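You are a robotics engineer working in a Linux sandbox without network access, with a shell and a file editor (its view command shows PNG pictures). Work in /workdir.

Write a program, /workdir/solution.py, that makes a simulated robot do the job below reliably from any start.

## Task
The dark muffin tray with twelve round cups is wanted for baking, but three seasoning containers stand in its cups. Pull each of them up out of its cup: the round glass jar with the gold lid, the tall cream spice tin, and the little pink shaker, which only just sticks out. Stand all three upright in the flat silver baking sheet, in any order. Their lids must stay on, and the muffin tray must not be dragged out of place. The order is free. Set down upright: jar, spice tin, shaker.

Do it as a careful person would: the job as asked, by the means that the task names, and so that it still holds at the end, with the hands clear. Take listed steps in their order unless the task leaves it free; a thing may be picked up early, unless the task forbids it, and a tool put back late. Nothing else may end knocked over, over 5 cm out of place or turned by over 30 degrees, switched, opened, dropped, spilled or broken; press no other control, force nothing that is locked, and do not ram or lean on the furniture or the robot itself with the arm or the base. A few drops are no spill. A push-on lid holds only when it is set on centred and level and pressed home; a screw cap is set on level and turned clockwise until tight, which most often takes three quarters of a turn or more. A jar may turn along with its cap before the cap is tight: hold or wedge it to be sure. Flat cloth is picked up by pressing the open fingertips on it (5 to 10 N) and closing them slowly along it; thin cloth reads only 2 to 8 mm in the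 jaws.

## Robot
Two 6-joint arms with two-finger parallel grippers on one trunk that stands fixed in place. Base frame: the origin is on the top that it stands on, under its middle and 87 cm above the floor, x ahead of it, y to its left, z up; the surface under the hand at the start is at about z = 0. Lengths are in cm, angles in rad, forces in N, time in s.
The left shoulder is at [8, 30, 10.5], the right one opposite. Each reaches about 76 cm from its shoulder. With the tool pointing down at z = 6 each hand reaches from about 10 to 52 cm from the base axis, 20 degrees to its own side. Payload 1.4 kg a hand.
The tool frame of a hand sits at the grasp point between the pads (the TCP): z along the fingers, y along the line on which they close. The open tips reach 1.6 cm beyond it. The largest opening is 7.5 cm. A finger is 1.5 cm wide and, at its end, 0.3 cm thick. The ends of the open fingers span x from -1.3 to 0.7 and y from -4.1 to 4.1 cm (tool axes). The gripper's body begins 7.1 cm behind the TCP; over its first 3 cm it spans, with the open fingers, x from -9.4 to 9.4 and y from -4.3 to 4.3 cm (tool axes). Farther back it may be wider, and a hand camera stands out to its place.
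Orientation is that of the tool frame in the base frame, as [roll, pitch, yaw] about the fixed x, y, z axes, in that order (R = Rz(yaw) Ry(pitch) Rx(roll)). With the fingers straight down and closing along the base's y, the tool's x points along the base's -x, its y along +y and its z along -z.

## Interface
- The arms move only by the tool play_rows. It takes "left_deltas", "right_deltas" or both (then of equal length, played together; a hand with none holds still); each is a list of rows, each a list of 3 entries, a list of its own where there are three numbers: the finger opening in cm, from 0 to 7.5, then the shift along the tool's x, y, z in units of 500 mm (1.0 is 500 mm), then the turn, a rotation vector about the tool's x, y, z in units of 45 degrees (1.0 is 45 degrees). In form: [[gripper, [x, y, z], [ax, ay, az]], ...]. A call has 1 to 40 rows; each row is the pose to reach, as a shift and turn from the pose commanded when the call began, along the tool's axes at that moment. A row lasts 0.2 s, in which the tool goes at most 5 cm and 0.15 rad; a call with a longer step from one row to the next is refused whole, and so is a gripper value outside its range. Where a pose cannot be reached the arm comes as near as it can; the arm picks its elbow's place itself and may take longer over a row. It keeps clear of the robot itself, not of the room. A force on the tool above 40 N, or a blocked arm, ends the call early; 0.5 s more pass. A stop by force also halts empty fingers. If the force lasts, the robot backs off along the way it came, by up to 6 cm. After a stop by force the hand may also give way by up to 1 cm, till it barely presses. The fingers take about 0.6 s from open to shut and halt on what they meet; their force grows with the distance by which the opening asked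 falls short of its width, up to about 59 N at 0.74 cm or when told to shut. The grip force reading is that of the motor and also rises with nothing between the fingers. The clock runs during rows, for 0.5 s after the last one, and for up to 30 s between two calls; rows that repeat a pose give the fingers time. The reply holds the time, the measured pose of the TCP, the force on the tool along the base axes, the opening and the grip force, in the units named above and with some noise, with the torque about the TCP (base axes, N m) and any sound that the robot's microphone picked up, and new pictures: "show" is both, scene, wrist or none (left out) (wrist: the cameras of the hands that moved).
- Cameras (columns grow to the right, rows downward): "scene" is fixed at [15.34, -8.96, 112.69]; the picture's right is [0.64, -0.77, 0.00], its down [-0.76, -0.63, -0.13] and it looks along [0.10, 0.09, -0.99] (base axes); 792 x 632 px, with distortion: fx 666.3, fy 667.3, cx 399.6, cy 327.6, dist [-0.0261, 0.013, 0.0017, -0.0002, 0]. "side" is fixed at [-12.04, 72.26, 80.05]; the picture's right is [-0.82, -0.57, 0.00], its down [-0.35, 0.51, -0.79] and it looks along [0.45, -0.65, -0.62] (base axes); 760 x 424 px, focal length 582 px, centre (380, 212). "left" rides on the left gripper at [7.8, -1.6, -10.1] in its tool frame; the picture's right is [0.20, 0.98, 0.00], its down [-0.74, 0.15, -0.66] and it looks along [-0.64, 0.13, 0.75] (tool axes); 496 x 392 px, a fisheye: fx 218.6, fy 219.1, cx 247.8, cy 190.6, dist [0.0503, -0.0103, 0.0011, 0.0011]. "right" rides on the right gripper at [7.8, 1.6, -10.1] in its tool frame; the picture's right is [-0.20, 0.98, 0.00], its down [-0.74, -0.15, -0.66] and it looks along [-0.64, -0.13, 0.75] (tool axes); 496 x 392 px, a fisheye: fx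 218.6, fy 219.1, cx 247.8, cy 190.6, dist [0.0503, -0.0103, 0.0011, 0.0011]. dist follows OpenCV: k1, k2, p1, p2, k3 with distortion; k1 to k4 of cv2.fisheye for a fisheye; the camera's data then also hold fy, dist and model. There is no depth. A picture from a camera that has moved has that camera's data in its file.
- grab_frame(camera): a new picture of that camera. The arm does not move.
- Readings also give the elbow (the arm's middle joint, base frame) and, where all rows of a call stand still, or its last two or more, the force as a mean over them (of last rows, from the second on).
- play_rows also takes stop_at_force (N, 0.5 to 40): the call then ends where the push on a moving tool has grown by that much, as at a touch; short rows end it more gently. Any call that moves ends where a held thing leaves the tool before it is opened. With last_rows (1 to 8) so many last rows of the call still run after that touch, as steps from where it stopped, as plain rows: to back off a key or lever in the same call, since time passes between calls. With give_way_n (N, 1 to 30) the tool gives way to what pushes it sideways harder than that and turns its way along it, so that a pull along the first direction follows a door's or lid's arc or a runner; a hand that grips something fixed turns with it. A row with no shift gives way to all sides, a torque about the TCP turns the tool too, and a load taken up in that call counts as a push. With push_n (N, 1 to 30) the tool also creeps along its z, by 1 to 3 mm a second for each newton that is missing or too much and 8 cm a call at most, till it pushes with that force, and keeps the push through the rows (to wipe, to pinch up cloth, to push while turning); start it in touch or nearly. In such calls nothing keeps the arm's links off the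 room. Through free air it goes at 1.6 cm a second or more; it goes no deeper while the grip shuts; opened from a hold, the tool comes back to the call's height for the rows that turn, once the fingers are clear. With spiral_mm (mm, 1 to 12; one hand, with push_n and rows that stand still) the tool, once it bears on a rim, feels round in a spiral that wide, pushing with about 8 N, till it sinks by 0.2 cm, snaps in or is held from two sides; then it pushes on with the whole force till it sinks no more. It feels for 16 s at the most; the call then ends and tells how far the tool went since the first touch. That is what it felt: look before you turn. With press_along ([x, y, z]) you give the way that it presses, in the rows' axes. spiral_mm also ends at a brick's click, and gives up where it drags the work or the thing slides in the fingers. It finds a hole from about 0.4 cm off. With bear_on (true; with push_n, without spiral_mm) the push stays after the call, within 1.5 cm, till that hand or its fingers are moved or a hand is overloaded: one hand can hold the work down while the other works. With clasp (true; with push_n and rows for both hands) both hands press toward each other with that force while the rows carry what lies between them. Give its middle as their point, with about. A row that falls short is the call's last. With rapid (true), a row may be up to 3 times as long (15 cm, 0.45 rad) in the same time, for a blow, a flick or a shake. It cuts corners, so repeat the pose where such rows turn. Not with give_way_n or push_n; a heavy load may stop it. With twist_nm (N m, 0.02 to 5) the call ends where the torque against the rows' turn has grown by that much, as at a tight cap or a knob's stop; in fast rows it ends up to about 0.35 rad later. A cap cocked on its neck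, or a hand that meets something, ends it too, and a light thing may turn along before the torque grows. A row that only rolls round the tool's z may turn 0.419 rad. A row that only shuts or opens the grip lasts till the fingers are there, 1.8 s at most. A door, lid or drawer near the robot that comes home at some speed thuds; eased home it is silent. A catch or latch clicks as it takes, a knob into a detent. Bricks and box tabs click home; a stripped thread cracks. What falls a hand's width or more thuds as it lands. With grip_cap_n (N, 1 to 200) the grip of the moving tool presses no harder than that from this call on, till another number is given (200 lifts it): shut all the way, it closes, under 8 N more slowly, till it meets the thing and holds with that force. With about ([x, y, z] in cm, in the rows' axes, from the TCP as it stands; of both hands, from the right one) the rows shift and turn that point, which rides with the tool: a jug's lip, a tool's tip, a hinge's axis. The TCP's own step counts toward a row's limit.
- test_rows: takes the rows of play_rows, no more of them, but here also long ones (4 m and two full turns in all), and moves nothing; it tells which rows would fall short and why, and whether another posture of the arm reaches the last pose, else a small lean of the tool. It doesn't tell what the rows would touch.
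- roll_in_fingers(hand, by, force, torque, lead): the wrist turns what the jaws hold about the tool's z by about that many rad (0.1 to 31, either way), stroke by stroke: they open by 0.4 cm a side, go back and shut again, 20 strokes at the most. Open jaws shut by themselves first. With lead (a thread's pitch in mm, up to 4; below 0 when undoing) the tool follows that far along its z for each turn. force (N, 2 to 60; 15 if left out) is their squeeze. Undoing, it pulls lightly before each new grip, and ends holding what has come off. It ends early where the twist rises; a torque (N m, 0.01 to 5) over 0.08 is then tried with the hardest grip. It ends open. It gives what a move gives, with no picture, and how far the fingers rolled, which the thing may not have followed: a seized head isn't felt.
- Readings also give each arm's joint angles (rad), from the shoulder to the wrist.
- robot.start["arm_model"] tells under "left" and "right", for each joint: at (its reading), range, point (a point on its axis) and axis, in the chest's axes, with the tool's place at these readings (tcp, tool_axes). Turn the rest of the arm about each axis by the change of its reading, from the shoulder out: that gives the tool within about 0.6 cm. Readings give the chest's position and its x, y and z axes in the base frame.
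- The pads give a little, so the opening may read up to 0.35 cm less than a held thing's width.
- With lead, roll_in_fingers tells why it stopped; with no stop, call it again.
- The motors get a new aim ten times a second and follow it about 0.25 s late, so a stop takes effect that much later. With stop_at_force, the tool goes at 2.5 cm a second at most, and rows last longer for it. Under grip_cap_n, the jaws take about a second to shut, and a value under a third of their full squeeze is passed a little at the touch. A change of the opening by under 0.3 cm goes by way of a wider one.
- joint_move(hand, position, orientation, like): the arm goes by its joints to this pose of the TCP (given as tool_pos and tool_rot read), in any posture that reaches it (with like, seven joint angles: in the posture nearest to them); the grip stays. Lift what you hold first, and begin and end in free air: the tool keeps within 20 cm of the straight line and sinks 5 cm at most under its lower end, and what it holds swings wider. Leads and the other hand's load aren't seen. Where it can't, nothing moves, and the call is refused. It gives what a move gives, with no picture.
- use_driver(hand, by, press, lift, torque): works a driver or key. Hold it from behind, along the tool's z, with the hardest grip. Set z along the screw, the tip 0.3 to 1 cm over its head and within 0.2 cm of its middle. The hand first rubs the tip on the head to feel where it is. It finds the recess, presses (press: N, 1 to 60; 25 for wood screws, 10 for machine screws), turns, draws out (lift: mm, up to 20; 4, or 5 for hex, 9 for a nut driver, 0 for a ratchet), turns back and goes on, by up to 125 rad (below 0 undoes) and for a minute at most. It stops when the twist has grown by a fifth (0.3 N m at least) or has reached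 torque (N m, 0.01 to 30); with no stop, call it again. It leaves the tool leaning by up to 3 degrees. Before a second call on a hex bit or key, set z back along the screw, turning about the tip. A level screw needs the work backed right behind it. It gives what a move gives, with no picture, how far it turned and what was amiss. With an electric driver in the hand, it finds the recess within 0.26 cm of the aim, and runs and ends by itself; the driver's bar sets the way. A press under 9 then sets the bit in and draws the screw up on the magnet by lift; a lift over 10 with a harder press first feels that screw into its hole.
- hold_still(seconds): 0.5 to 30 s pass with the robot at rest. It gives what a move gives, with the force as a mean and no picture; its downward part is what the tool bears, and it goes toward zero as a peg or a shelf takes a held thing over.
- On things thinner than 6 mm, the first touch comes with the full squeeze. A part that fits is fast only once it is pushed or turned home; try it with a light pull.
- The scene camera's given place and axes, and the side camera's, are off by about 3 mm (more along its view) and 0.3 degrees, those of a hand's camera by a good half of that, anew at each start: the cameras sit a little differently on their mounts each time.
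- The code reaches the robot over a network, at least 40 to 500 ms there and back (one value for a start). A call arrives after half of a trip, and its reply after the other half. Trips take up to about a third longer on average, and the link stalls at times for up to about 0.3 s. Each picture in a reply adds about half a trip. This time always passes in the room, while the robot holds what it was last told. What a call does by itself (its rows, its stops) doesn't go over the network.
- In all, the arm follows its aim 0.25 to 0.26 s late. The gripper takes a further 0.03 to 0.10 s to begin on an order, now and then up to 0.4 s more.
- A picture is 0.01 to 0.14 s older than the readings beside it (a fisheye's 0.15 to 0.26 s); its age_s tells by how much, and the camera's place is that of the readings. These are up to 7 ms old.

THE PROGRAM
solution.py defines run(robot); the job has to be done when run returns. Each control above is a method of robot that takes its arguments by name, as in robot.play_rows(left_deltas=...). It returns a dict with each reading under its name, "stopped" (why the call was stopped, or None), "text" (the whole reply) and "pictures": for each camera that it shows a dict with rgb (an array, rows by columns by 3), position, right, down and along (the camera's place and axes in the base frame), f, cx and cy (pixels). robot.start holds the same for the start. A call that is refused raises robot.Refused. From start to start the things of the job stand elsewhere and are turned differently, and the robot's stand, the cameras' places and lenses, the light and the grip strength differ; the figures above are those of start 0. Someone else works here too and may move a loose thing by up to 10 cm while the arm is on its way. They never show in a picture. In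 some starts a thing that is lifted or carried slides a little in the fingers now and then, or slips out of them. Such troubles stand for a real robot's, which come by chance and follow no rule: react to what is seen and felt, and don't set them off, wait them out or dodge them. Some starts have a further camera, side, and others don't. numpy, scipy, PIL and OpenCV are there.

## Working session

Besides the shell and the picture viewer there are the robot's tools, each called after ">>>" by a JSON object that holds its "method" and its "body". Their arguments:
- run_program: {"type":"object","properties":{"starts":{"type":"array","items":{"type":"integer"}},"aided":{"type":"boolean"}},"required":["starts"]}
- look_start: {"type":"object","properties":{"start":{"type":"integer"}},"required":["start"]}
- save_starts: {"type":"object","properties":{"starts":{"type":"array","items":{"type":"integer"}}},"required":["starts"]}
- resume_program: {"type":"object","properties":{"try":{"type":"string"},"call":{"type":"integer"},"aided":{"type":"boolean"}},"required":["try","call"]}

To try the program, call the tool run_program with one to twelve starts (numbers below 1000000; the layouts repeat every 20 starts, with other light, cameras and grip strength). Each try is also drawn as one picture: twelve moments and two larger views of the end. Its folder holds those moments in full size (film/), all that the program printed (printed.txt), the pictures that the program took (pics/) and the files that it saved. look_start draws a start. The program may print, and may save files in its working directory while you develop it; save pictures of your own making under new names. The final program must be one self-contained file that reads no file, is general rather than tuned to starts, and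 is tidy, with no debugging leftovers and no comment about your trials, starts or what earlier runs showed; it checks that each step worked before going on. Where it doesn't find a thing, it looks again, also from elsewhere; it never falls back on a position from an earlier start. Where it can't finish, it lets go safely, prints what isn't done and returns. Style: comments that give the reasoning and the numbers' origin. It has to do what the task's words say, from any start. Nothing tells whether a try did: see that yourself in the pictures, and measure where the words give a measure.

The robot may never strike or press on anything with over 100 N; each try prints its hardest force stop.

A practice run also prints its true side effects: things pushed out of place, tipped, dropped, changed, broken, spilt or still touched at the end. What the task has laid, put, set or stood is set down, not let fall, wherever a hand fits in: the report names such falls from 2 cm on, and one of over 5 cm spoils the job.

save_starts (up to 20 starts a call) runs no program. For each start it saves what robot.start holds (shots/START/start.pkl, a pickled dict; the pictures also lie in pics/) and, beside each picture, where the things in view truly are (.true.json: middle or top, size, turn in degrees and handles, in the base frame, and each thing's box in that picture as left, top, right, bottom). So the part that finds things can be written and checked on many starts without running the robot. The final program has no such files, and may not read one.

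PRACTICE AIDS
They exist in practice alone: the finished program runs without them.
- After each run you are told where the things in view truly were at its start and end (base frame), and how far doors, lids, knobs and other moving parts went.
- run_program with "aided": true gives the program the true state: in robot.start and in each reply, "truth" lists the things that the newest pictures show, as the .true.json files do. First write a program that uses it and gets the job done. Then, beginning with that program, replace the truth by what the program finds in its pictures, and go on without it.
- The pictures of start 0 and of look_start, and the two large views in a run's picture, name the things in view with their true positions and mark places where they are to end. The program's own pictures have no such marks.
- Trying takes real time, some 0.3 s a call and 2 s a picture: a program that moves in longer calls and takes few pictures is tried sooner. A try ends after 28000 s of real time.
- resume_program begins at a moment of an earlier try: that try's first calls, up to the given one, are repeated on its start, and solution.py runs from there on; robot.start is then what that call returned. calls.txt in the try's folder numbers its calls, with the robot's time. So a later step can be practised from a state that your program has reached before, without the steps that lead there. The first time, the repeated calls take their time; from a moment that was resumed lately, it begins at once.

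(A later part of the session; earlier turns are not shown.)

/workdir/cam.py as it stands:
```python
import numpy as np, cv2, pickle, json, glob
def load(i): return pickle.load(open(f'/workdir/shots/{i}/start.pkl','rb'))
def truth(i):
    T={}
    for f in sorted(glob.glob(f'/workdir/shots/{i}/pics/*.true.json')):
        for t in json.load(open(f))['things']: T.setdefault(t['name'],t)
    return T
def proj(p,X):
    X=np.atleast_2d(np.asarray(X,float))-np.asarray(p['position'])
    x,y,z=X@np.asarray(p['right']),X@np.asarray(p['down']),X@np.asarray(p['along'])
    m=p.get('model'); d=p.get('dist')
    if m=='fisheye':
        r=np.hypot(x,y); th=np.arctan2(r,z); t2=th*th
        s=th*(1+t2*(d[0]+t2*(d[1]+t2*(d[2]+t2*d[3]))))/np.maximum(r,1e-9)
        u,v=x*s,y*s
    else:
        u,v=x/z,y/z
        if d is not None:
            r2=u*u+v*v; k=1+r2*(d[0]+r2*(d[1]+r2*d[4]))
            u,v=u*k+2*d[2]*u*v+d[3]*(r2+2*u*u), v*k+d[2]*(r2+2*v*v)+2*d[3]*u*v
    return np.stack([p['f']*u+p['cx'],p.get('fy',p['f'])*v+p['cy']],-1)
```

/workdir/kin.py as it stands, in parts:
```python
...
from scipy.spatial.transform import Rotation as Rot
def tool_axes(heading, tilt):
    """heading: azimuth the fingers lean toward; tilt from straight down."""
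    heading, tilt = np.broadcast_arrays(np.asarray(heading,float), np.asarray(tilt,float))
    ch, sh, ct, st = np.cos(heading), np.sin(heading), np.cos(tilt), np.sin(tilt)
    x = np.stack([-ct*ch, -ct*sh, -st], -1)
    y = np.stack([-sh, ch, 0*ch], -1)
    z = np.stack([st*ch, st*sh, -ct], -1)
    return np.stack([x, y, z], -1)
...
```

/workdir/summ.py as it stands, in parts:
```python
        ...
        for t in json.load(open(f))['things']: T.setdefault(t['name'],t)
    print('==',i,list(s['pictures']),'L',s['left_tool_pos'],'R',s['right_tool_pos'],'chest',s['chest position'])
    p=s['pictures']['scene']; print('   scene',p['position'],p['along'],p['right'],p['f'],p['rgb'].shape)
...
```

```bash
cd /workdir; ls -R runs | head -50; cut -c1-420 runs/002_start0/printed.txt | head -90 | grep -v "^\(left\|right\|chest\|clock\)"; cat runs/002_start0/calls.txt | cut -c1-150
```

```text
runs:
002_start0

runs/002_start0:
calls.txt
film
film.png
log.pkl
pics
printed.txt
solution.py

runs/002_start0/film:
00_0s.png
01_0s.png
02_7s.png
03_7s.png
04_11s.png
05_11s.png
06_18s.png
07_18s.png
08_25s.png
09_25s.png
10_28s.png
11_28s.png

runs/002_start0/pics:
000_left.json
000_left.png
000_right.json
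000_right.png
000_scene.json
000_scene.png
000_side.json
000_side.png
006_left.json
006_left.png
006_scene.json
006_scene.png
007_right.json
007_right.png
008_side.json
008_side.png
014_scene.json
014_scene.png
/workdir/runs/002_start0 ['Refused', 'start']
go right [ 36 -30  24] err [-0.11  0.04 -0.03] [-0.02  0.37  0.07] F [1.6, 0.0, 1.9] t 2.0 None
{'stopped': None, 'clock': 2.0, 'left_tool_pos': [39.99, 29.72, 11.36], 'left_tool_rot': [-3.136, 0.007, -3.14], 'left_contact_force': [-0.2, -0.3, 0.3], 'left_ft_torque': [0.0, -0.06, 0.01], 'left_opening': 7.51, 'left_gripper_force': 0.1, 'left_joint angles': [0.005, 0.429, 0.0, 1.346, 1.36, 1.566, 0.007], 'left_elbow': [18.99, 29.9, 34.52], 'right_tool_pos': [35.89, -29.96, 23.97], 'right_tool_rot': [3.142, 0.779,
go left [36 30 24] err [-0.25 -0.07 -0.06] [0.06 0.71 0.33] F [1.4, -1.5, 0.6] t 4.1 None
go right [48 -2 26] err [ 0.01 -0.08  0.35] [-0.02 -0.22  0.18] F [-2.9, -4.4, -3.4] t 7.0 None
go left [40 18 25] err [ 0.61  0.97 -0.01] [ 0.2  -2.82  7.44] F [-3.3, -1.5, -2.7] t 10.5 None
go left [40 18 25] err [ 0.56  0.9  -0.13] [ 0.19 -2.56  7.25] F [1.8, 0.8, 1.6] t 11.3 None
['scene', 'left']
taken
['stopped', 'text', 'taken', 'truth', 'pictures']
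{'stopped': None, 'text': 'right hand would fall short: row 2 (row 2: the arm is stretched; short by 25.1 cm and 0.0 rad; no clear posture reaches the last pose from here)', 'right hand would fall short': 'row 2 (row 2: the arm is stretched; short by 25.1 cm and 0.0 rad; no clear posture reaches the last pose from here)', 'truth': [{'name': 'clove jar', 'centre': [21.8, -13.1, 7.9], 'size': [6.2, 6.2, 9.7], 'yaw': 18
go left [36 30 24] err [-0.64  0.03  0.12] [ 0.03  1.8  -0.59] F [1.0, 0.7, 1.0] t 15.4 None
go right [ 36 -30  24] err [ 0.28  0.09 -0.14] [ 0.14 -0.38 -0.58] F [2.2, 1.5, 1.4] t 18.2 None
go left [12 58 24] err [-0.1  -0.3  -0.14] [-0.39  0.22 -0.07] F [-1.0, 1.7, -0.9] t 21.6 None
go right [ 12 -58  24] err [-0.33  0.19  0.21] [0.45 0.81 0.7 ] F [-0.2, 1.6, -1.3] t 24.9 None
['scene']
1 2.0 s play_rows
2 4.1 s play_rows
3 7.0 s play_rows
4 10.5 s play_rows
5 11.3 s play_rows
6 11.7 s grab_frame
7 11.9 s grab_frame
8 12.1 s test_rows
9 15.4 s play_rows
10 18.2 s play_rows
11 21.6 s play_rows
12 24.9 s play_rows
13 26.7 s joint_move
14 28.3 s hold_still
```

```bash
cd /workdir; python3 -c "
import cv2,numpy as np
d='runs/002_start0/pics/'
a=[cv2.resize(cv2.imread(d+f),(760,600),interpolation=cv2.INTER_CUBIC) for f in ['006_left.png','006_scene.png','014_scene.png']]
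b=cv2.imread(d+'008_side.png'); b=cv2.resize(b[0:300,100:480],(760,600),interpolation=cv2.INTER_CUBIC)
cv2.imwrite('v/a.png',np.vstack([np.hstack(a[:2]),np.hstack([a[2],b])]))"
```

```text
(no output)
```

View /workdir/v/a.png

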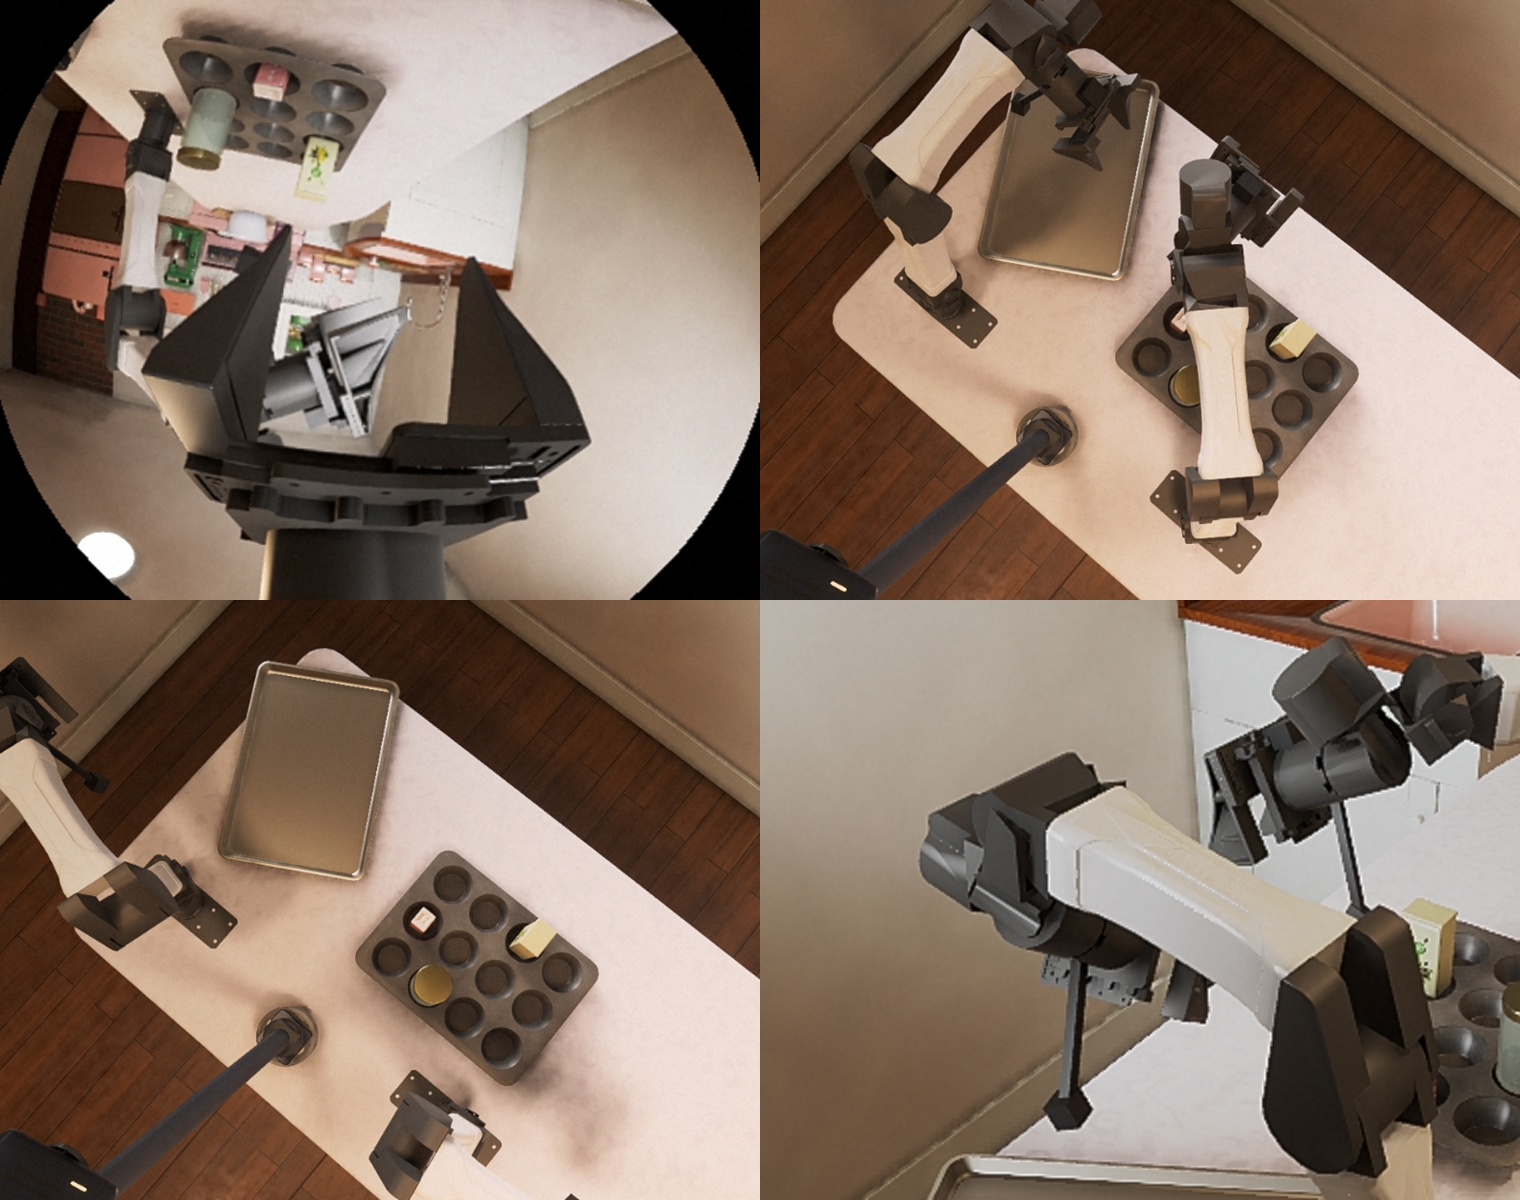

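```bash
cd /workdir; python3 -c "
from cam import *
def rect(p,c,yaw,z,W,H,res):
    u,v=np.meshgrid(np.arange(-W,W,res),np.arange(-H,H,res)); a=np.radians(yaw)
    X=np.stack([c[0]+u*np.cos(a)-v*np.sin(a),c[1]+u*np.sin(a)+v*np.cos(a),z+0*u],-1)
    m=proj(p,X.reshape(-1,3)).reshape(u.shape+(2,)).astype(np.float32)
    return cv2.remap(p['rgb'][:,:,::-1],m[...,0],m[...,1],cv2.INTER_CUBIC)
res=0.05
rows=[]
for i,name,z in [(1,'muffin tin',3.3),(4,'muffin tin',3.3),(13,'baking tray',1.8),(5,'baking tray',1.8)]:
    s=load(i);T=truth(i);t=T[name]
    im=rect(s['pictures']['scene'],t['centre'],t['yaw'],z,22,15.5,res)
    im=np.clip(255*(im/255.)**0.7,0,255).astype(np.uint8)
    P=lambda u,v:(int((u+22)/res),int((v+15.5)/res))
    a,b=t['size'][0]/2,t['size'][1]/2
    cv2.rectangle(im,P(-a,-b),P(a,b),(0,255,0),1)
    if z>3:
        for u in (-12,-4,4,12):
            for v in (-8.25,0,8.25): cv2.circle(im,P(u,v),int(3.3/res),(0,255,0),1)
    else: cv2.rectangle(im,P(-17.75,-11.75),P(17.75,11.75),(0,255,0),1)
    rows.append(im)
cv2.imwrite('v/a.png',np.vstack([np.hstack(rows[:2]),np.hstack(rows[2:])]))
"
```

```text
(no output)
```

View /workdir/v/a.png

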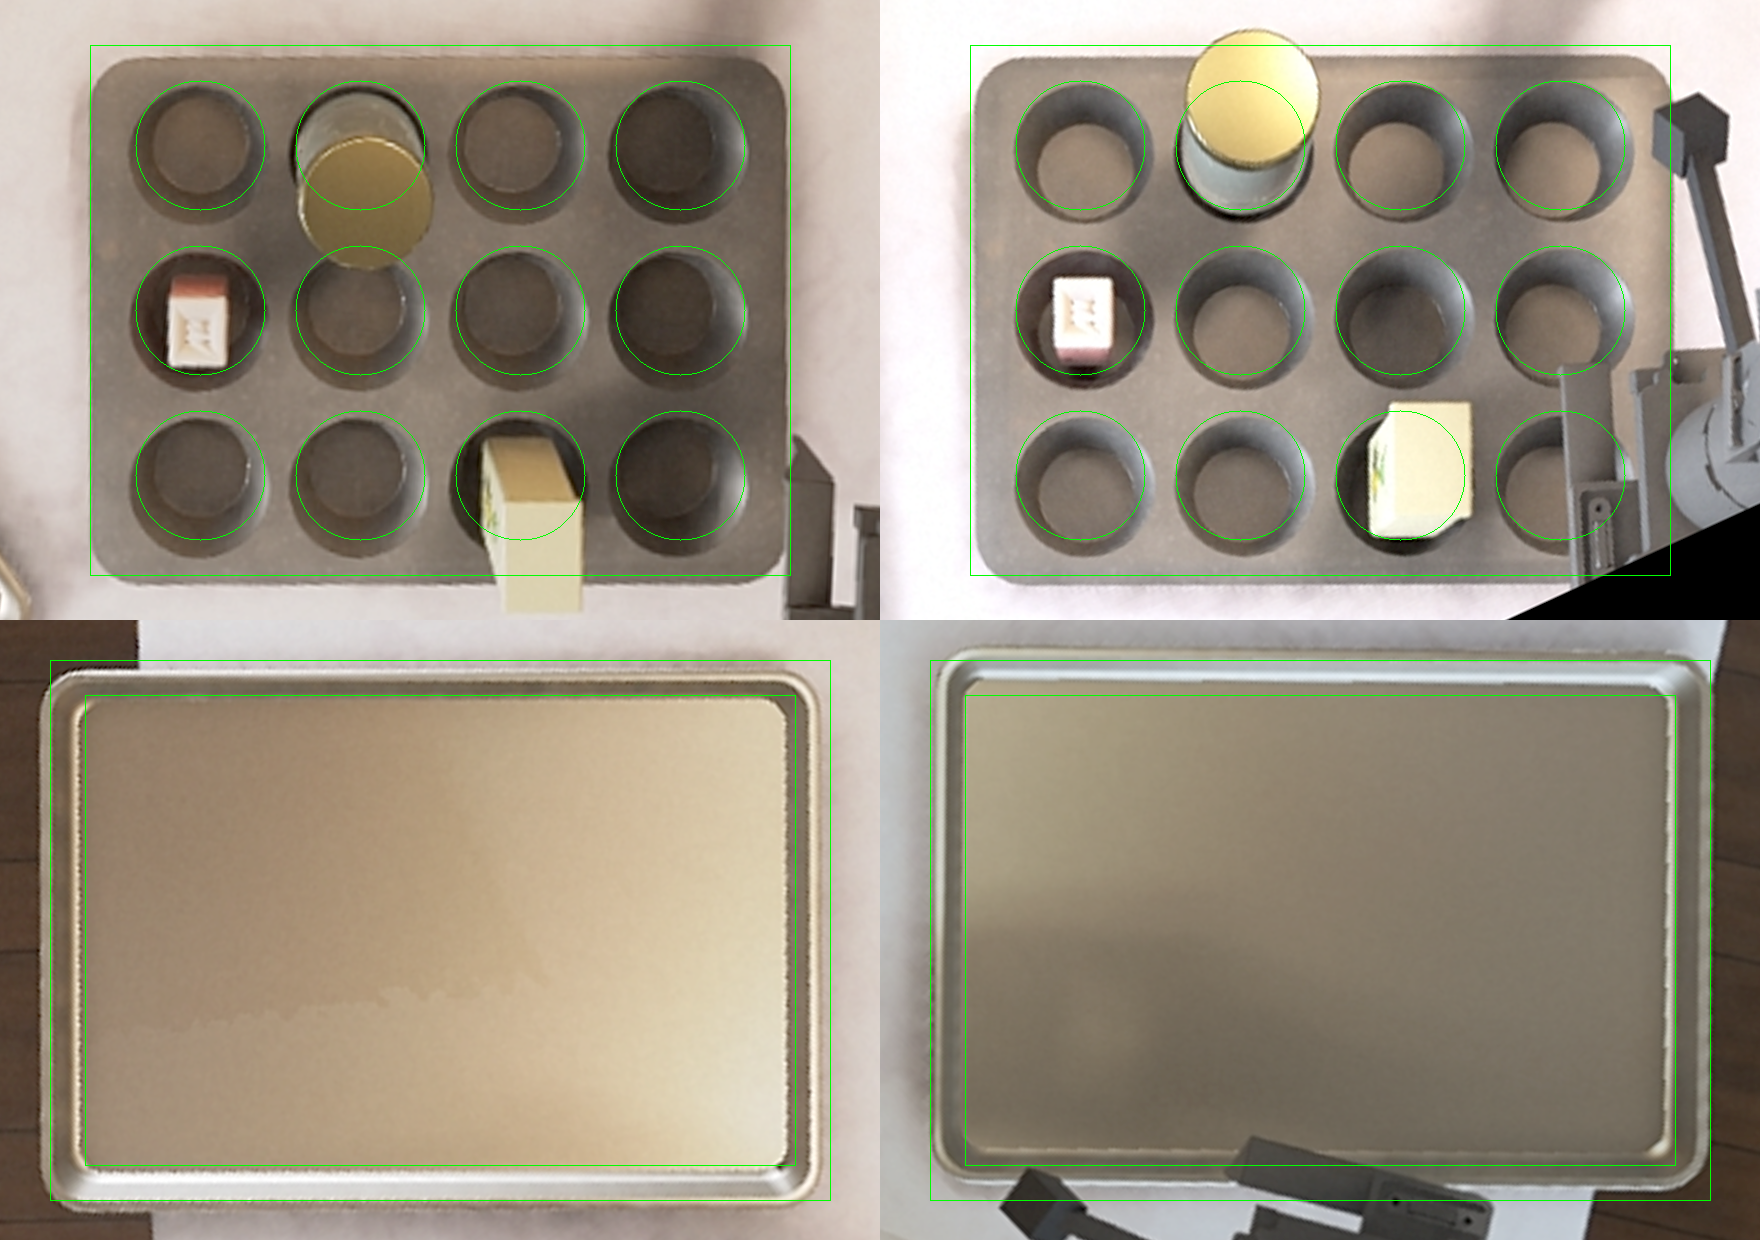

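```bash
cd /workdir; mkdir -p src
cat > src/p1_base.py <<'E'
"""Move the jar, the spice tin and the shaker from the muffin tray to the baking sheet.

Lengths are in cm, angles in rad, forces in N; places are in the base frame.
"""
import itertools
from dataclasses import dataclass, field, replace

import cv2
import numpy as np
from scipy.spatial.transform import Rotation

UP = np.array([0.0, 0.0, 1.0])
DEG = np.pi / 180

# ------------------------------------------------------------------ the things

# Measured sizes of the muffin tray (four by three conical cups) and of the baking sheet.
TRAY_HALF, TRAY_CORNER, TRAY_TOP = (17.5, 13.25), 2.5, 3.3
CUPS = np.array([(u, v) for u in (-12, -4, 4, 12) for v in (-8.25, 0, 8.25)])
CUP_RIM, CUP_FLOOR = 3.5, 2.5
SHEET_HALF, SHEET_CORNER, SHEET_TOP = (19.5, 13.5), 2.3, 1.8
SHEET_FLOOR_HALF, SHEET_FLOOR = (17.75, 11.75), 0.4


@dataclass(frozen=True)
class Kind:
    name: str
    half: tuple        # half length and half width of the body
    height: float      # with the lid
    is_round: bool
    seat: float        # height of its foot when it stands in a cup
    hold: float        # height of the grasp point over its foot
    play: float        # how much wider than the body the jaws open on the way in
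    lean: float        # best lean of the fingers from straight down


JAR = Kind("jar", (3.1, 3.1), 10.2, True, 3.0, 5.3, 1.3, 45 * DEG)
TIN = Kind("spice tin", (2.5, 1.75), 9.6, False, 3.0, 5.0, 3.0, 45 * DEG)
SHAKER = Kind("shaker", (1.7, 1.4), 4.7, False, 0.4, 3.2, 1.5, 30 * DEG)
KINDS = (JAR, TIN, SHAKER)


def about_z(angle):
    """Rotation matrices about the vertical."""
    return Rotation.from_rotvec(np.multiply.outer(np.ravel(angle), UP)).as_matrix().reshape(np.shape(angle) + (3, 3))


def turned(rotvec):
    return Rotation.from_rotvec(rotvec).as_matrix()


def turn_between(start, end):
    """Rotation vector, in base axes, that takes the axes `start` to `end`."""
    return Rotation.from_matrix(end @ start.T).as_rotvec()


def wrap(angle):
    return (angle + np.pi) % (2 * np.pi) - np.pi


@dataclass
class Pose:
    """A place and axes (columns). Both may have leading dimensions, for many poses at once."""
    at: np.ndarray
    axes: np.ndarray

    def __getitem__(self, index):
        return Pose(self.at[index], self.axes[index])

    def __matmul__(self, other):
        return Pose(self.at + (self.axes @ other.at[..., None])[..., 0], self.axes @ other.axes)

    def inverse(self):
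        back = np.swapaxes(self.axes, -1, -2)
        return Pose(-(back @ self.at[..., None])[..., 0], back)

    def place(self, points):
        """Points given in this frame, in the base frame."""
        return points @ np.swapaxes(self.axes, -1, -2) + self.at[..., None, :]

    def local(self, points):
        """Points of the base frame, in this (single) frame."""
        return (points - self.at) @ self.axes

    def shifted(self, by):
        return Pose(self.at + by, self.axes)

    def backed(self, by):
        """Moved back along its own z."""
        return Pose(self.at - by * self.axes[..., 2], self.axes)

    @property
    def yaw(self):
        return np.arctan2(self.axes[..., 1, 0], self.axes[..., 0, 0])


def standing(x, y, z, yaw):
    x, y, z, yaw = np.broadcast_arrays(x, y, z, yaw)
    return Pose(np.stack([x, y, z], -1).astype(float), about_z(yaw))


def leaning(at, heading, lean):
    """Tool poses whose jaws close level and whose fingers lean from straight down toward `heading`."""
    heading, lean, _ = np.broadcast_arrays(heading, lean, np.asarray(at)[..., 0])
    ch, sh, cl, sl = np.cos(heading), np.sin(heading), np.cos(lean), np.sin(lean)
    columns = ([-cl * ch, -cl * sh, -sl], [-sh, ch, 0 * ch], [sl * ch, sl * sh, -cl])
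    axes = np.stack([np.stack(c, -1) for c in columns], -1)
    return Pose(np.broadcast_to(at, heading.shape + (3,)).astype(float), axes)


@dataclass
class World:
    """Where things are. A thing's frame lies in the middle of its foot, with x along its length."""
    tray: Pose
    sheet: Pose
    things: dict = field(default_factory=dict)

    def without(self, kind):
        return replace(self, things={k: p for k, p in self.things.items() if k is not kind})

    def with_thing(self, kind, pose):
        return replace(self, things={**self.things, kind: pose})


def outside(points, half):
    """Distance of points from a rectangle round the origin, negative inside."""
    dx, dy = np.abs(points[..., 0]) - half[0], np.abs(points[..., 1]) - half[1]
    return joined(dx, dy)


def joined(a, b):
    """Signed distance from a body, given the signed distances along two crossing directions."""
    return np.hypot(np.maximum(a, 0), np.maximum(b, 0)) + np.minimum(np.maximum(a, b), 0)


def from_thing(kind, pose, points):
    q = pose.local(points)
    side = np.hypot(q[..., 0], q[..., 1]) - kind.half[0] if kind.is_round else outside(q, kind.half)
    return joined(side, np.abs(q[..., 2] - kind.height / 2) - kind.height / 2)


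def from_ground(world, points):
    """Distance from the counter, the sheet's rim and the tray, the latter taken as a solid block."""
    z = points[..., 2]
    tray = joined(outside(world.tray.local(points), TRAY_HALF), z - TRAY_TOP)
    rim_half = (SHEET_HALF[0] - SHEET_FLOOR_HALF[0]) / 2
    rim = joined(np.abs(outside(world.sheet.local(points), SHEET_HALF) + rim_half) - rim_half, z - SHEET_TOP)
    return np.minimum(np.minimum(tray, rim), z - SHEET_FLOOR)


def from_things(world, points):
    gap = np.full(points.shape[:-1], np.inf)
    for kind, pose in world.things.items():
        gap = np.minimum(gap, from_thing(kind, pose, points))
    return gap


# ------------------------------------------------------------------ the arms

FULL_OPENING = 7.5
MAST_RADIUS, SHOULDER_RADIUS = 5.5, 6.0      # the trunk at the origin and the arms' own mounts


class Linkage:
    """One arm: a base turn, three parallel pitch joints, a wrist yaw and a roll whose axes cross."""

    def __init__(self, side, start):
        model, chest = start["arm_model"][side], np.array(start["chest position"])
        point, axis = np.array(model["point"]) + chest, np.array(model["axis"])
        self.side, self.sign = side, 1 if side == "left" else -1
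        self.base = point[0, :2]
        self.shoulder = np.linalg.norm(point[1, :2] - self.base), point[1, 2]
        forearm = point[4] - point[3]
        cross = point[6] + axis[6] * ((point[5] - point[6]) @ axis[6])
        self.links = [np.linalg.norm(v) for v in (point[3] - point[1], forearm, cross - point[4])]
        self.cross = np.array(model["tool_axes"]) @ (cross - model["tcp"] - chest)
        # The forearm is cranked: it does not point the way that the joint readings add up to.
        self.crank = model["at"][1] + model["at"][3] - np.arctan2(np.linalg.norm(forearm[:2]), forearm[2])
        self.limits = np.array(model["range"])[[1, 3, 4, 5, 6]]

    def bearing(self, at):
        return np.arctan2(at[..., 1] - self.base[1], at[..., 0] - self.base[0])

    def distance(self, at):
        return np.linalg.norm(at[..., :2] - self.base, axis=-1)

    def solve(self, tool):
        """For tool poses: the reserve to the limits of reach (cm), the wrist's yaw and the joints' places."""
        upper, fore, short = self.links
        cross = tool.at + tool.axes @ self.cross
        bearing = self.bearing(cross)
        out = about_z(bearing)[..., 0]
        across = np.cross(UP, out)
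        x, z = tool.axes[..., 0], tool.axes[..., 2]
        yaw = np.arcsin(np.clip((z * across).sum(-1), -1, 1))
        pitch = np.arctan2((z * out).sum(-1), z[..., 2]) % (2 * np.pi)

        def pointing(angle):
            return out * np.sin(angle)[..., None] + UP * np.cos(angle)[..., None]

        shoulder = np.append(self.base, self.shoulder[1]) + out * self.shoulder[0]
        wrist = cross - short * pointing(pitch)
        span = np.linalg.norm(wrist - shoulder, axis=-1)
        bend = np.arccos(np.clip((span ** 2 - upper ** 2 - fore ** 2) / (2 * upper * fore), -1, 1))
        raised = (np.arctan2(((wrist - shoulder) * out).sum(-1), (wrist - shoulder)[..., 2])
                  - np.arctan2(fore * np.sin(bend), upper + fore * np.cos(bend)))
        unrolled = np.cross(across, pointing(pitch))
        roll = np.arctan2((x * np.cross(z, unrolled)).sum(-1), (x * unrolled).sum(-1))
        joints = np.stack([raised, bend + self.crank, pitch - raised - bend - self.crank, yaw + np.pi / 2, roll], -1)
        to_limit = np.minimum(joints - self.limits[:, 0], self.limits[:, 1] - joints).min(-1)
        # An angle counts by the arc that it moves the tool through, on a lever of about 15 cm.
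        reserve = np.minimum(upper + fore - span, 15 * np.minimum(to_limit, 110 * DEG - np.abs(bearing)))
        return reserve, yaw, np.stack([shoulder, shoulder + upper * pointing(raised), wrist, cross], -2)

    def hand_balls(self):
        """Balls (x, y, z, radius in tool axes) that cover the gripper's body, its motor and its camera."""
        body = [(x, y, -8.6, 1.7) for x in (0, -4, -8) for y in (-3.3, 0, 3.3)]
        motor = [(-4.4, 0, z, 3.4) for z in (-12, -16)]
        camera = [(7.8, -1.6 * self.sign, -10.1, 2.0), (5, -1.1 * self.sign, -11.5, 1.2), (2, -0.5 * self.sign, -13, 1.2)]
        return np.array(body + motor + camera)

    @staticmethod
    def finger_balls(opening):
        """The same for the fingers: thin at the tips, ribbed and broad toward the body."""
        one = np.array([(-0.3, 0.1, 0.9, 0.8), (-0.4, 0.4, -1.2, 1.0), (-0.5, 1.0, -3.6, 1.3), (-0.5, 1.6, -6.2, 1.6),
                        (-3.5, 0.3, -3.5, 1.0), (-6.5, 0.3, -6.2, 1.0)]) + (0, opening / 2, 0, 0)
        return np.concatenate([one, one * (1, -1, 1, 1)])

    @staticmethod
    def arm_balls(joints):
        """Centres and radii of balls along the upper arm, the forearm and the wrist."""
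        share = np.array([0.25, 0.5, 0.75, 1.0])[:, None]
        centres = [joints[..., k, None, :] * (1 - share) + joints[..., k + 1, None, :] * share for k in range(3)]
        return np.concatenate(centres, -2), np.array([4, 4, 4.5, 6, 5, 4, 4, 5, 4.5, 4.5, 4.5, 4.5])
E
cat > src/p3_plan.py <<'E'
# ------------------------------------------------------------------ planning

LEANS = np.arange(20, 61, 5) * DEG
RESERVE = 0.7        # of reach, kept for the corrections that the hand's camera will ask for
TIGHT = 0.8          # least gap to anything that is not to be touched
ROOMY = 4.0          # gaps under this count against a plan
LOOK_BACK = 10.0     # the hand looks at a thing from this far back, with its tips still clear of it
CLEAR_OF_TRAY = TRAY_TOP + 2.5     # height of a carried thing's foot


def gaps(arm, tool, opening, world, fingers_low=False):
    """For tool poses: the reserve of reach, the wrist's yaw, and the least gap round arm and hand.

    With fingers_low the fingers may come down to the ground, as they do round the shaker.
    """
    reserve, yaw, joints = arm.solve(tool)
    links, link_radii = arm.arm_balls(joints)
    hand, fingers = arm.hand_balls(), arm.finger_balls(opening)
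    centres = np.concatenate([links, tool.place(np.concatenate([hand, fingers])[:, :3])], -2)
    radii = np.concatenate([link_radii, hand[:, 3], fingers[:, 3]])
    ground = from_ground(world, centres) + 0.5       # heights are better known than places
    if fingers_low:
        ground[..., -len(fingers):] = np.inf
    gap = np.minimum(from_things(world, centres), ground)
    gap[..., len(link_radii):] = np.minimum(gap[..., len(link_radii):], from_robot(arm, centres[..., len(link_radii):, :]))
    return reserve, yaw, (gap - radii).min(-1)


def from_robot(arm, points):
    mast = np.hypot(points[..., 0], points[..., 1]) - MAST_RADIUS
    mount = np.hypot(points[..., 0] - arm.base[0], np.abs(points[..., 1]) - abs(arm.base[1])) - SHOULDER_RADIUS
    return np.minimum(mast, mount)


def skin(kind):
    """Points round a thing, at its foot, its middle and its top."""
    angle = np.arange(8) * np.pi / 4
    ring = np.stack([np.cos(angle), np.sin(angle)], -1)
    ring = (ring if kind.is_round else np.round(ring)) * kind.half
    return np.array([(x, y, z) for z in (0, kind.height / 2, kind.height) for x, y in ring])


def strain(reserve, yaw, gap):
    """Cost of a pose: infinite where it won't do, and growing as reach or room run out."""
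    cost = 0.4 * np.maximum(ROOMY - gap, 0) ** 2 + 0.5 * np.maximum(3 - reserve, 0) ** 2 + 3 * yaw ** 2
    return np.where((reserve > RESERVE) & (gap > TIGHT), cost, np.inf)


@dataclass
class Move:
    """How one thing gets from where it is to its spot."""
    cost: float
    kind: Kind
    arm: Linkage
    width: float       # of the thing between the jaws
    grasp: Pose        # the tool, on the thing where it is
    release: Pose      # the tool, on the thing at its spot
    spot: Pose


def opening_for(kind, width):
    return min(width + kind.play, FULL_OPENING)


def grasps(arm, kind, world):
    """Ways to take hold of a standing thing, by lean and heading: their costs, tool poses and widths.

    The fingers lean outward: pointing straight down, a hand reaches neither far nor high enough.
    """
    pose = world.things[kind]
    if kind.is_round:
        heading = arm.bearing(pose.at) + np.arange(-60, 61, 15) * DEG
        width = np.full(len(heading), 2 * kind.half[0])
    else:
        heading = pose.yaw + np.arange(4) * np.pi / 2
        width = 2 * np.array(kind.half)[[1, 0, 1, 0]]
    tool = leaning(pose.at + pose.axes[:, 2] * kind.hold, heading[None, :], LEANS[:, None])
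    lift = CLEAR_OF_TRAY - pose.at[2]
    stations = [tool, tool.backed(LOOK_BACK / 2), tool.backed(LOOK_BACK), tool.shifted(UP * lift)]
    opening = opening_for(kind, width.max())
    cost = np.max([strain(*gaps(arm, s, opening, world.without(kind), fingers_low=True)) for s in stations], 0)
    # The narrow way round leaves the jaws more play and gives the pads the broad faces.
    return cost + 12 * (LEANS[:, None] - kind.lean) ** 2 + 1.5 * (width - width.min()), tool, width


def sheet_spots(kind, world):
    """Places for a thing's foot on the sheet, and what speaks against each."""
    room = np.array(SHEET_FLOOR_HALF) - np.hypot(*kind.half) / (np.sqrt(2) if kind.is_round else 1) - 2.0
    grid = np.array([(u, v, SHEET_FLOOR) for u in np.linspace(-room[0], room[0], 13)
                     for v in np.linspace(-room[1], room[1], 7)])
    spots = world.sheet.place(grid)
    cost = 0.5 * np.maximum(2.5 + outside(grid, room), 0) ** 2
    # The sheet may jut over the counter's edge, and weight out there would tip it. The counter is
    # sure to lie under the robot and under the middles of the sheet and the tray, so also between.
    borne = cv2.convexHull(np.float32([world.sheet.at[:2], world.tray.at[:2], (0, 40), (0, -40)]))
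    beyond = np.array([-cv2.pointPolygonTest(borne, (float(x), float(y)), True) for x, y, _ in spots])
    cost += 0.1 * np.maximum(beyond, 0) ** 2
    apart = from_things(world, spots + UP * 2) - max(kind.half)
    return spots, np.where(apart > 2.5, cost + 0.3 * np.maximum(7 - apart, 0) ** 2, np.inf)


def releases(arm, kind, lean, hold, opening, world):
    """Ways to stand a thing on the sheet, by spot and heading: their costs and tool poses."""
    spots, spot_cost = sheet_spots(kind, world)
    heading = arm.bearing(spots)[:, None] + np.arange(-30, 31, 15) * DEG
    tool = leaning(spots[:, None] + UP * hold, heading, lean)
    stations = [tool, tool.backed(LOOK_BACK), tool.shifted(UP * (CLEAR_OF_TRAY - SHEET_FLOOR))]
    cost = np.max([strain(*gaps(arm, s, opening, world, fingers_low=True)) for s in stations], 0)
    return cost + spot_cost[:, None], tool


def best_move(arms, kind, world):
    """The easiest way for one arm to take a thing to the sheet, or None."""
    best = None
    for arm in arms:
        grasp_cost, grasp, width = grasps(arm, kind, world)
        for row in np.argsort(grasp_cost.min(1)):
            column = grasp_cost[row].argmin()
            if grasp_cost[row, column] >= (best.cost if best else np.inf):
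                break
            tool = grasp[row, column]
            cost, release = releases(arm, kind, LEANS[row], kind.hold, opening_for(kind, width[column] + 1), world.without(kind))
            cost = cost + grasp_cost[row, column] + 0.03 * np.linalg.norm(release.at - tool.at, axis=-1)
            pick = np.unravel_index(cost.argmin(), cost.shape)
            if cost[pick] < (best.cost if best else np.inf):
                spot = release[pick] @ tool.inverse() @ world.things[kind]
                best = Move(cost[pick], kind, arm, width[column], tool, release[pick], spot)
    return best


def plan(arms, kinds, world):
    """Moves for these things, in the order that gets most of them done, and that most easily."""
    options = [[]]
    for kind in kinds:
        move = best_move(arms, kind, world)
        if move:
            rest = [k for k in kinds if k is not kind]
            options.append([move] + plan(arms, rest, world.with_thing(kind, move.spot)))
    return min(options, key=lambda moves: (-len(moves), sum(m.cost for m in moves)))


def arc(arm, start, goal, share, bulge=0.0):
    """Tool poses at shares of the way round the arm's base, bulging outward by so much in the middle."""
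    bearing = arm.bearing(start.at) + share * wrap(arm.bearing(goal.at) - arm.bearing(start.at))
    distance = arm.distance(start.at) * (1 - share) + arm.distance(goal.at) * share + bulge * np.sin(np.pi * share)
    at = np.stack([arm.base[0] + distance * np.cos(bearing), arm.base[1] + distance * np.sin(bearing),
                   start.at[2] * (1 - share) + goal.at[2] * share], -1)
    # The hand swings round with the arm; only what is left of its turn is spread over the way.
    swing = about_z(bearing - bearing[0])
    rest = turn_between(start.axes, about_z(-wrap(arm.bearing(goal.at) - bearing[0])) @ goal.axes)
    return Pose(at, swing @ turned(share[:, None] * rest) @ start.axes)


def route(arm, start, goal, opening, world, load=None):
    """The lowest and shortest roomy way between two tool poses, or None. `load` is points in tool axes."""
    share = np.linspace(0, 1, 41)
    best, best_cost = None, np.inf
    for rise, ramp, bulge in itertools.product((0, 2, 4, 7, 10, 14), (0.06, 0.3), (0, -5, 5, -10, 10, -16, -24)):
        way = arc(arm, start, goal, np.clip((share - 0.06) / 0.88, 0, 1), bulge)
        top = min(start.at[2], goal.at[2]) + rise
        raised = np.clip(np.minimum(share, 1 - share) / ramp, 0, 1)
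        way.at[:, 2] += raised * np.maximum(top - way.at[:, 2], 0)
        reserve, _, gap = gaps(arm, way, opening, world)
        if load is not None:
            points = way.place(load)
            others = np.minimum(from_things(world, points), from_robot(arm, points))
            gap = np.minimum(gap, np.minimum(others, from_ground(world, points) + 1.5).min(-1))
        if reserve.min() < min(RESERVE / 2, reserve[0] - 0.1) or gap.min() < min(TIGHT, gap[0] - 0.1):
            continue
        length = np.linalg.norm(np.diff(way.at, axis=0), axis=1).sum()
        cost = 0.1 * length + 0.3 * rise + 1.5 * max(ROOMY - gap.min(), 0) ** 2 + 2 * np.mean(np.maximum(ROOMY - gap, 0) ** 2)
        if cost < best_cost:
            best, best_cost = way, cost
    return best
E
cat > tw.py <<'E'
# truth -> World helper (dev)
NAMES={'jar':'clove jar','spice tin':'flowered spice tin','shaker':'salt shaker'}
def true_world(T, old=None):
    if isinstance(T,list): T={t['name']:t for t in T}
    f=lambda t: standing(t['centre'][0],t['centre'][1],0,t['yaw']*DEG)
    w=World(f(T['muffin tin']) if 'muffin tin' in T else old.tray, f(T['baking tray']) if 'baking tray' in T else old.sheet, dict(old.things) if old else {})
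    for k in KINDS:
        t=T.get(NAMES[k.name])
        if t:
            w.things[k]=standing(t['centre'][0],t['centre'][1],t['centre'][2]-t['size'][2]/2,t['yaw']*DEG)
    return w
E
cat > t_plan.py <<'E'
import time,sys
from cam import *
exec(open('src/p1_base.py').read());exec(open('src/p3_plan.py').read());exec(open('tw.py').read())
for i in range(20):
    s=load(i); w=true_world(truth(i)); arms=[Linkage(h,s) for h in ('left','right')]
    t=time.time(); P=plan(arms,KINDS,w); t=time.time()-t
    o=[]
    for m in P:
        z=m.grasp.axes[:,2]; z2=m.release.axes[:,2]
        a=m.grasp.shifted(UP*(CLEAR_OF_TRAY-w.things[m.kind].at[2])); b=m.release.shifted(UP*(CLEAR_OF_TRAY-.4))
        r=route(m.arm,a,b,m.width,w.without(m.kind),(m.grasp.inverse()@w.things[m.kind]).place(skin(m.kind)))
        o.append('%s %s c%.1f lean%.0f hd%.0f w%.1f ->%s rise%s'%(m.kind.name[:5],m.arm.side[0],m.cost,np.arccos(-z[2])/DEG,np.arctan2(z[1],z[0])/DEG,m.width,np.round(w.sheet.local(m.spot.at)[:2]).astype(int),None if r is None else round(r.at[:,2].max()-a.at[2])))
        w=w.with_thing(m.kind,m.spot)
    print(i,'%.1fs'%t,' | '.join(o))
E
python3 t_plan.py
```

```text
0 2.1s shake l c2.3 lean35 hd-90 w3.4 ->[-9 -5] rise0 | jar l c1.7 lean45 hd-70 w6.2 ->[0 2] rise0 | spice r c3.7 lean45 hd0 w3.5 ->[-11   4] rise4
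1 2.1s jar l c1.1 lean45 hd-59 w6.2 ->[ 2 -4] rise4 | shake l c1.5 lean25 hd-0 w2.8 ->[-11  -5] rise0 | spice l c10.9 lean50 hd0 w3.5 ->[-4  4] rise4
2 1.9s spice l c2.0 lean35 hd0 w3.5 ->[-11  -4] rise0 | jar l c2.1 lean50 hd-27 w6.2 ->[ 4 -4] rise4 | shake r c5.5 lean20 hd0 w2.8 ->[-2  5] rise0
3 2.1s jar l c1.8 lean35 hd-86 w6.2 ->[-8  2] rise0 | shake l c2.6 lean20 hd-0 w2.8 ->[2 5] rise10 | spice l c8.2 lean35 hd0 w3.5 ->[ 2 -4] rise2
4 1.9s jar l c1.0 lean45 hd-64 w6.2 ->[ 0 -4] rise2 | shake r c1.4 lean30 hd-0 w2.8 ->[-11  -5] rise0 | spice r c4.1 lean50 hd0 w3.5 ->[-11   4] rise14
5 1.3s shake l c2.1 lean35 hd-90 w3.4 ->[-7 -5] rise0 | jar l c2.5 lean45 hd-74 w6.2 ->[2 2] rise0 | spice r c2.4 lean45 hd0 w3.5 ->[-11   4] rise4
6 2.0s jar l c1.1 lean40 hd-54 w6.2 ->[ 0 -4] rise0 | spice r c3.9 lean45 hd0 w3.5 ->[-11  -4] rise0 | shake l c5.1 lean20 hd-0 w2.8 ->[-5  5] rise2
7 1.8s jar l c1.3 lean40 hd-71 w6.2 ->[ 0 -4] rise4 | spice r c3.8 lean45 hd0 w3.5 ->[-11  -4] rise7 | shake l c6.0 lean25 hd-0 w2.8 ->[-5  5] rise7
8 1.9s spice r c5.2 lean50 hd0 w3.5 ->[11  4] rise14 | jar l c2.5 lean35 hd-52 w6.2 ->[-2  0] rise4 | shake l c5.0 lean25 hd-0 w2.8 ->[11 -5] rise10
9 2.2s jar r c1.7 lean40 hd49 w6.2 ->[0 4] rise0 | shake r c2.4 lean25 hd0 w2.8 ->[-9 -3] rise0 | spice l c7.1 lean40 hd0 w3.5 ->[-13   7] rise0
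10 1.8s spice l c2.1 lean40 hd0 w3.5 ->[11  4] rise0 | jar l c3.2 lean30 hd-17 w6.2 ->[-2  0] rise0 | shake l c1.8 lean30 hd-0 w2.8 ->[ 9 -5] rise10
11 1.5s spice r c2.6 lean30 hd0 w3.5 ->[ 0 -4] rise2 | jar r c1.2 lean45 hd26 w6.2 ->[-11   4] rise0 | shake r c3.1 lean30 hd-0 w2.8 ->[-11  -5] rise0
12 1.7s jar l c0.9 lean45 hd-60 w6.2 ->[ 0 -4] rise0 | shake r c1.2 lean25 hd-0 w2.8 ->[-11  -5] rise0 | spice r c3.1 lean45 hd0 w3.5 ->[-11   4] rise7
13 0.9s spice r c2.5 lean30 hd0 w3.5 ->[8 4] rise0 | jar l c4.2 lean50 hd-90 w6.2 ->[-2 -2] rise14 | shake r c2.6 lean25 hd-0 w2.8 ->[11 -5] rise10
14 2.1s spice r c5.5 lean50 hd0 w3.5 ->[ 4 -4] rise0 | jar l c2.4 lean35 hd-65 w6.2 ->[-8 -4] rise4 | shake l c6.7 lean20 hd-0 w2.8 ->[0 5] rise0
15 1.1s shake l c2.1 lean35 hd-90 w3.4 ->[11  5] rise0 | jar l c1.8 lean40 hd-74 w6.2 ->[0 0] rise2 | spice r c2.6 lean40 hd0 w3.5 ->[11 -4] rise4
16 2.1s shake l c2.5 lean35 hd-90 w3.4 ->[11  3] rise0 | jar r c2.1 lean45 hd29 w6.2 ->[ 2 -4] rise4 | spice r c6.3 lean40 hd0 w3.5 ->[13 -7] rise0
17 2.4s shake l c1.7 lean30 hd0 w2.8 ->[11 -5] rise0 | jar r c1.3 lean40 hd51 w6.2 ->[0 0] rise0 | spice r c6.1 lean30 hd90 w5.0 ->[11  4] rise2
18 2.4s shake l c2.5 lean35 hd-90 w3.4 ->[-7 -5] rise0 | jar l c2.3 lean45 hd-61 w6.2 ->[2 2] rise0 | spice r c2.7 lean50 hd0 w3.5 ->[-11   4] rise4
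19 1.8s spice r c2.6 lean30 hd0 w3.5 ->[0 4] rise0 | shake l c2.4 lean35 hd-90 w3.4 ->[11  5] rise0 | jar l c3.2 lean40 hd-72 w6.2 ->[ 6 -4] rise4
```

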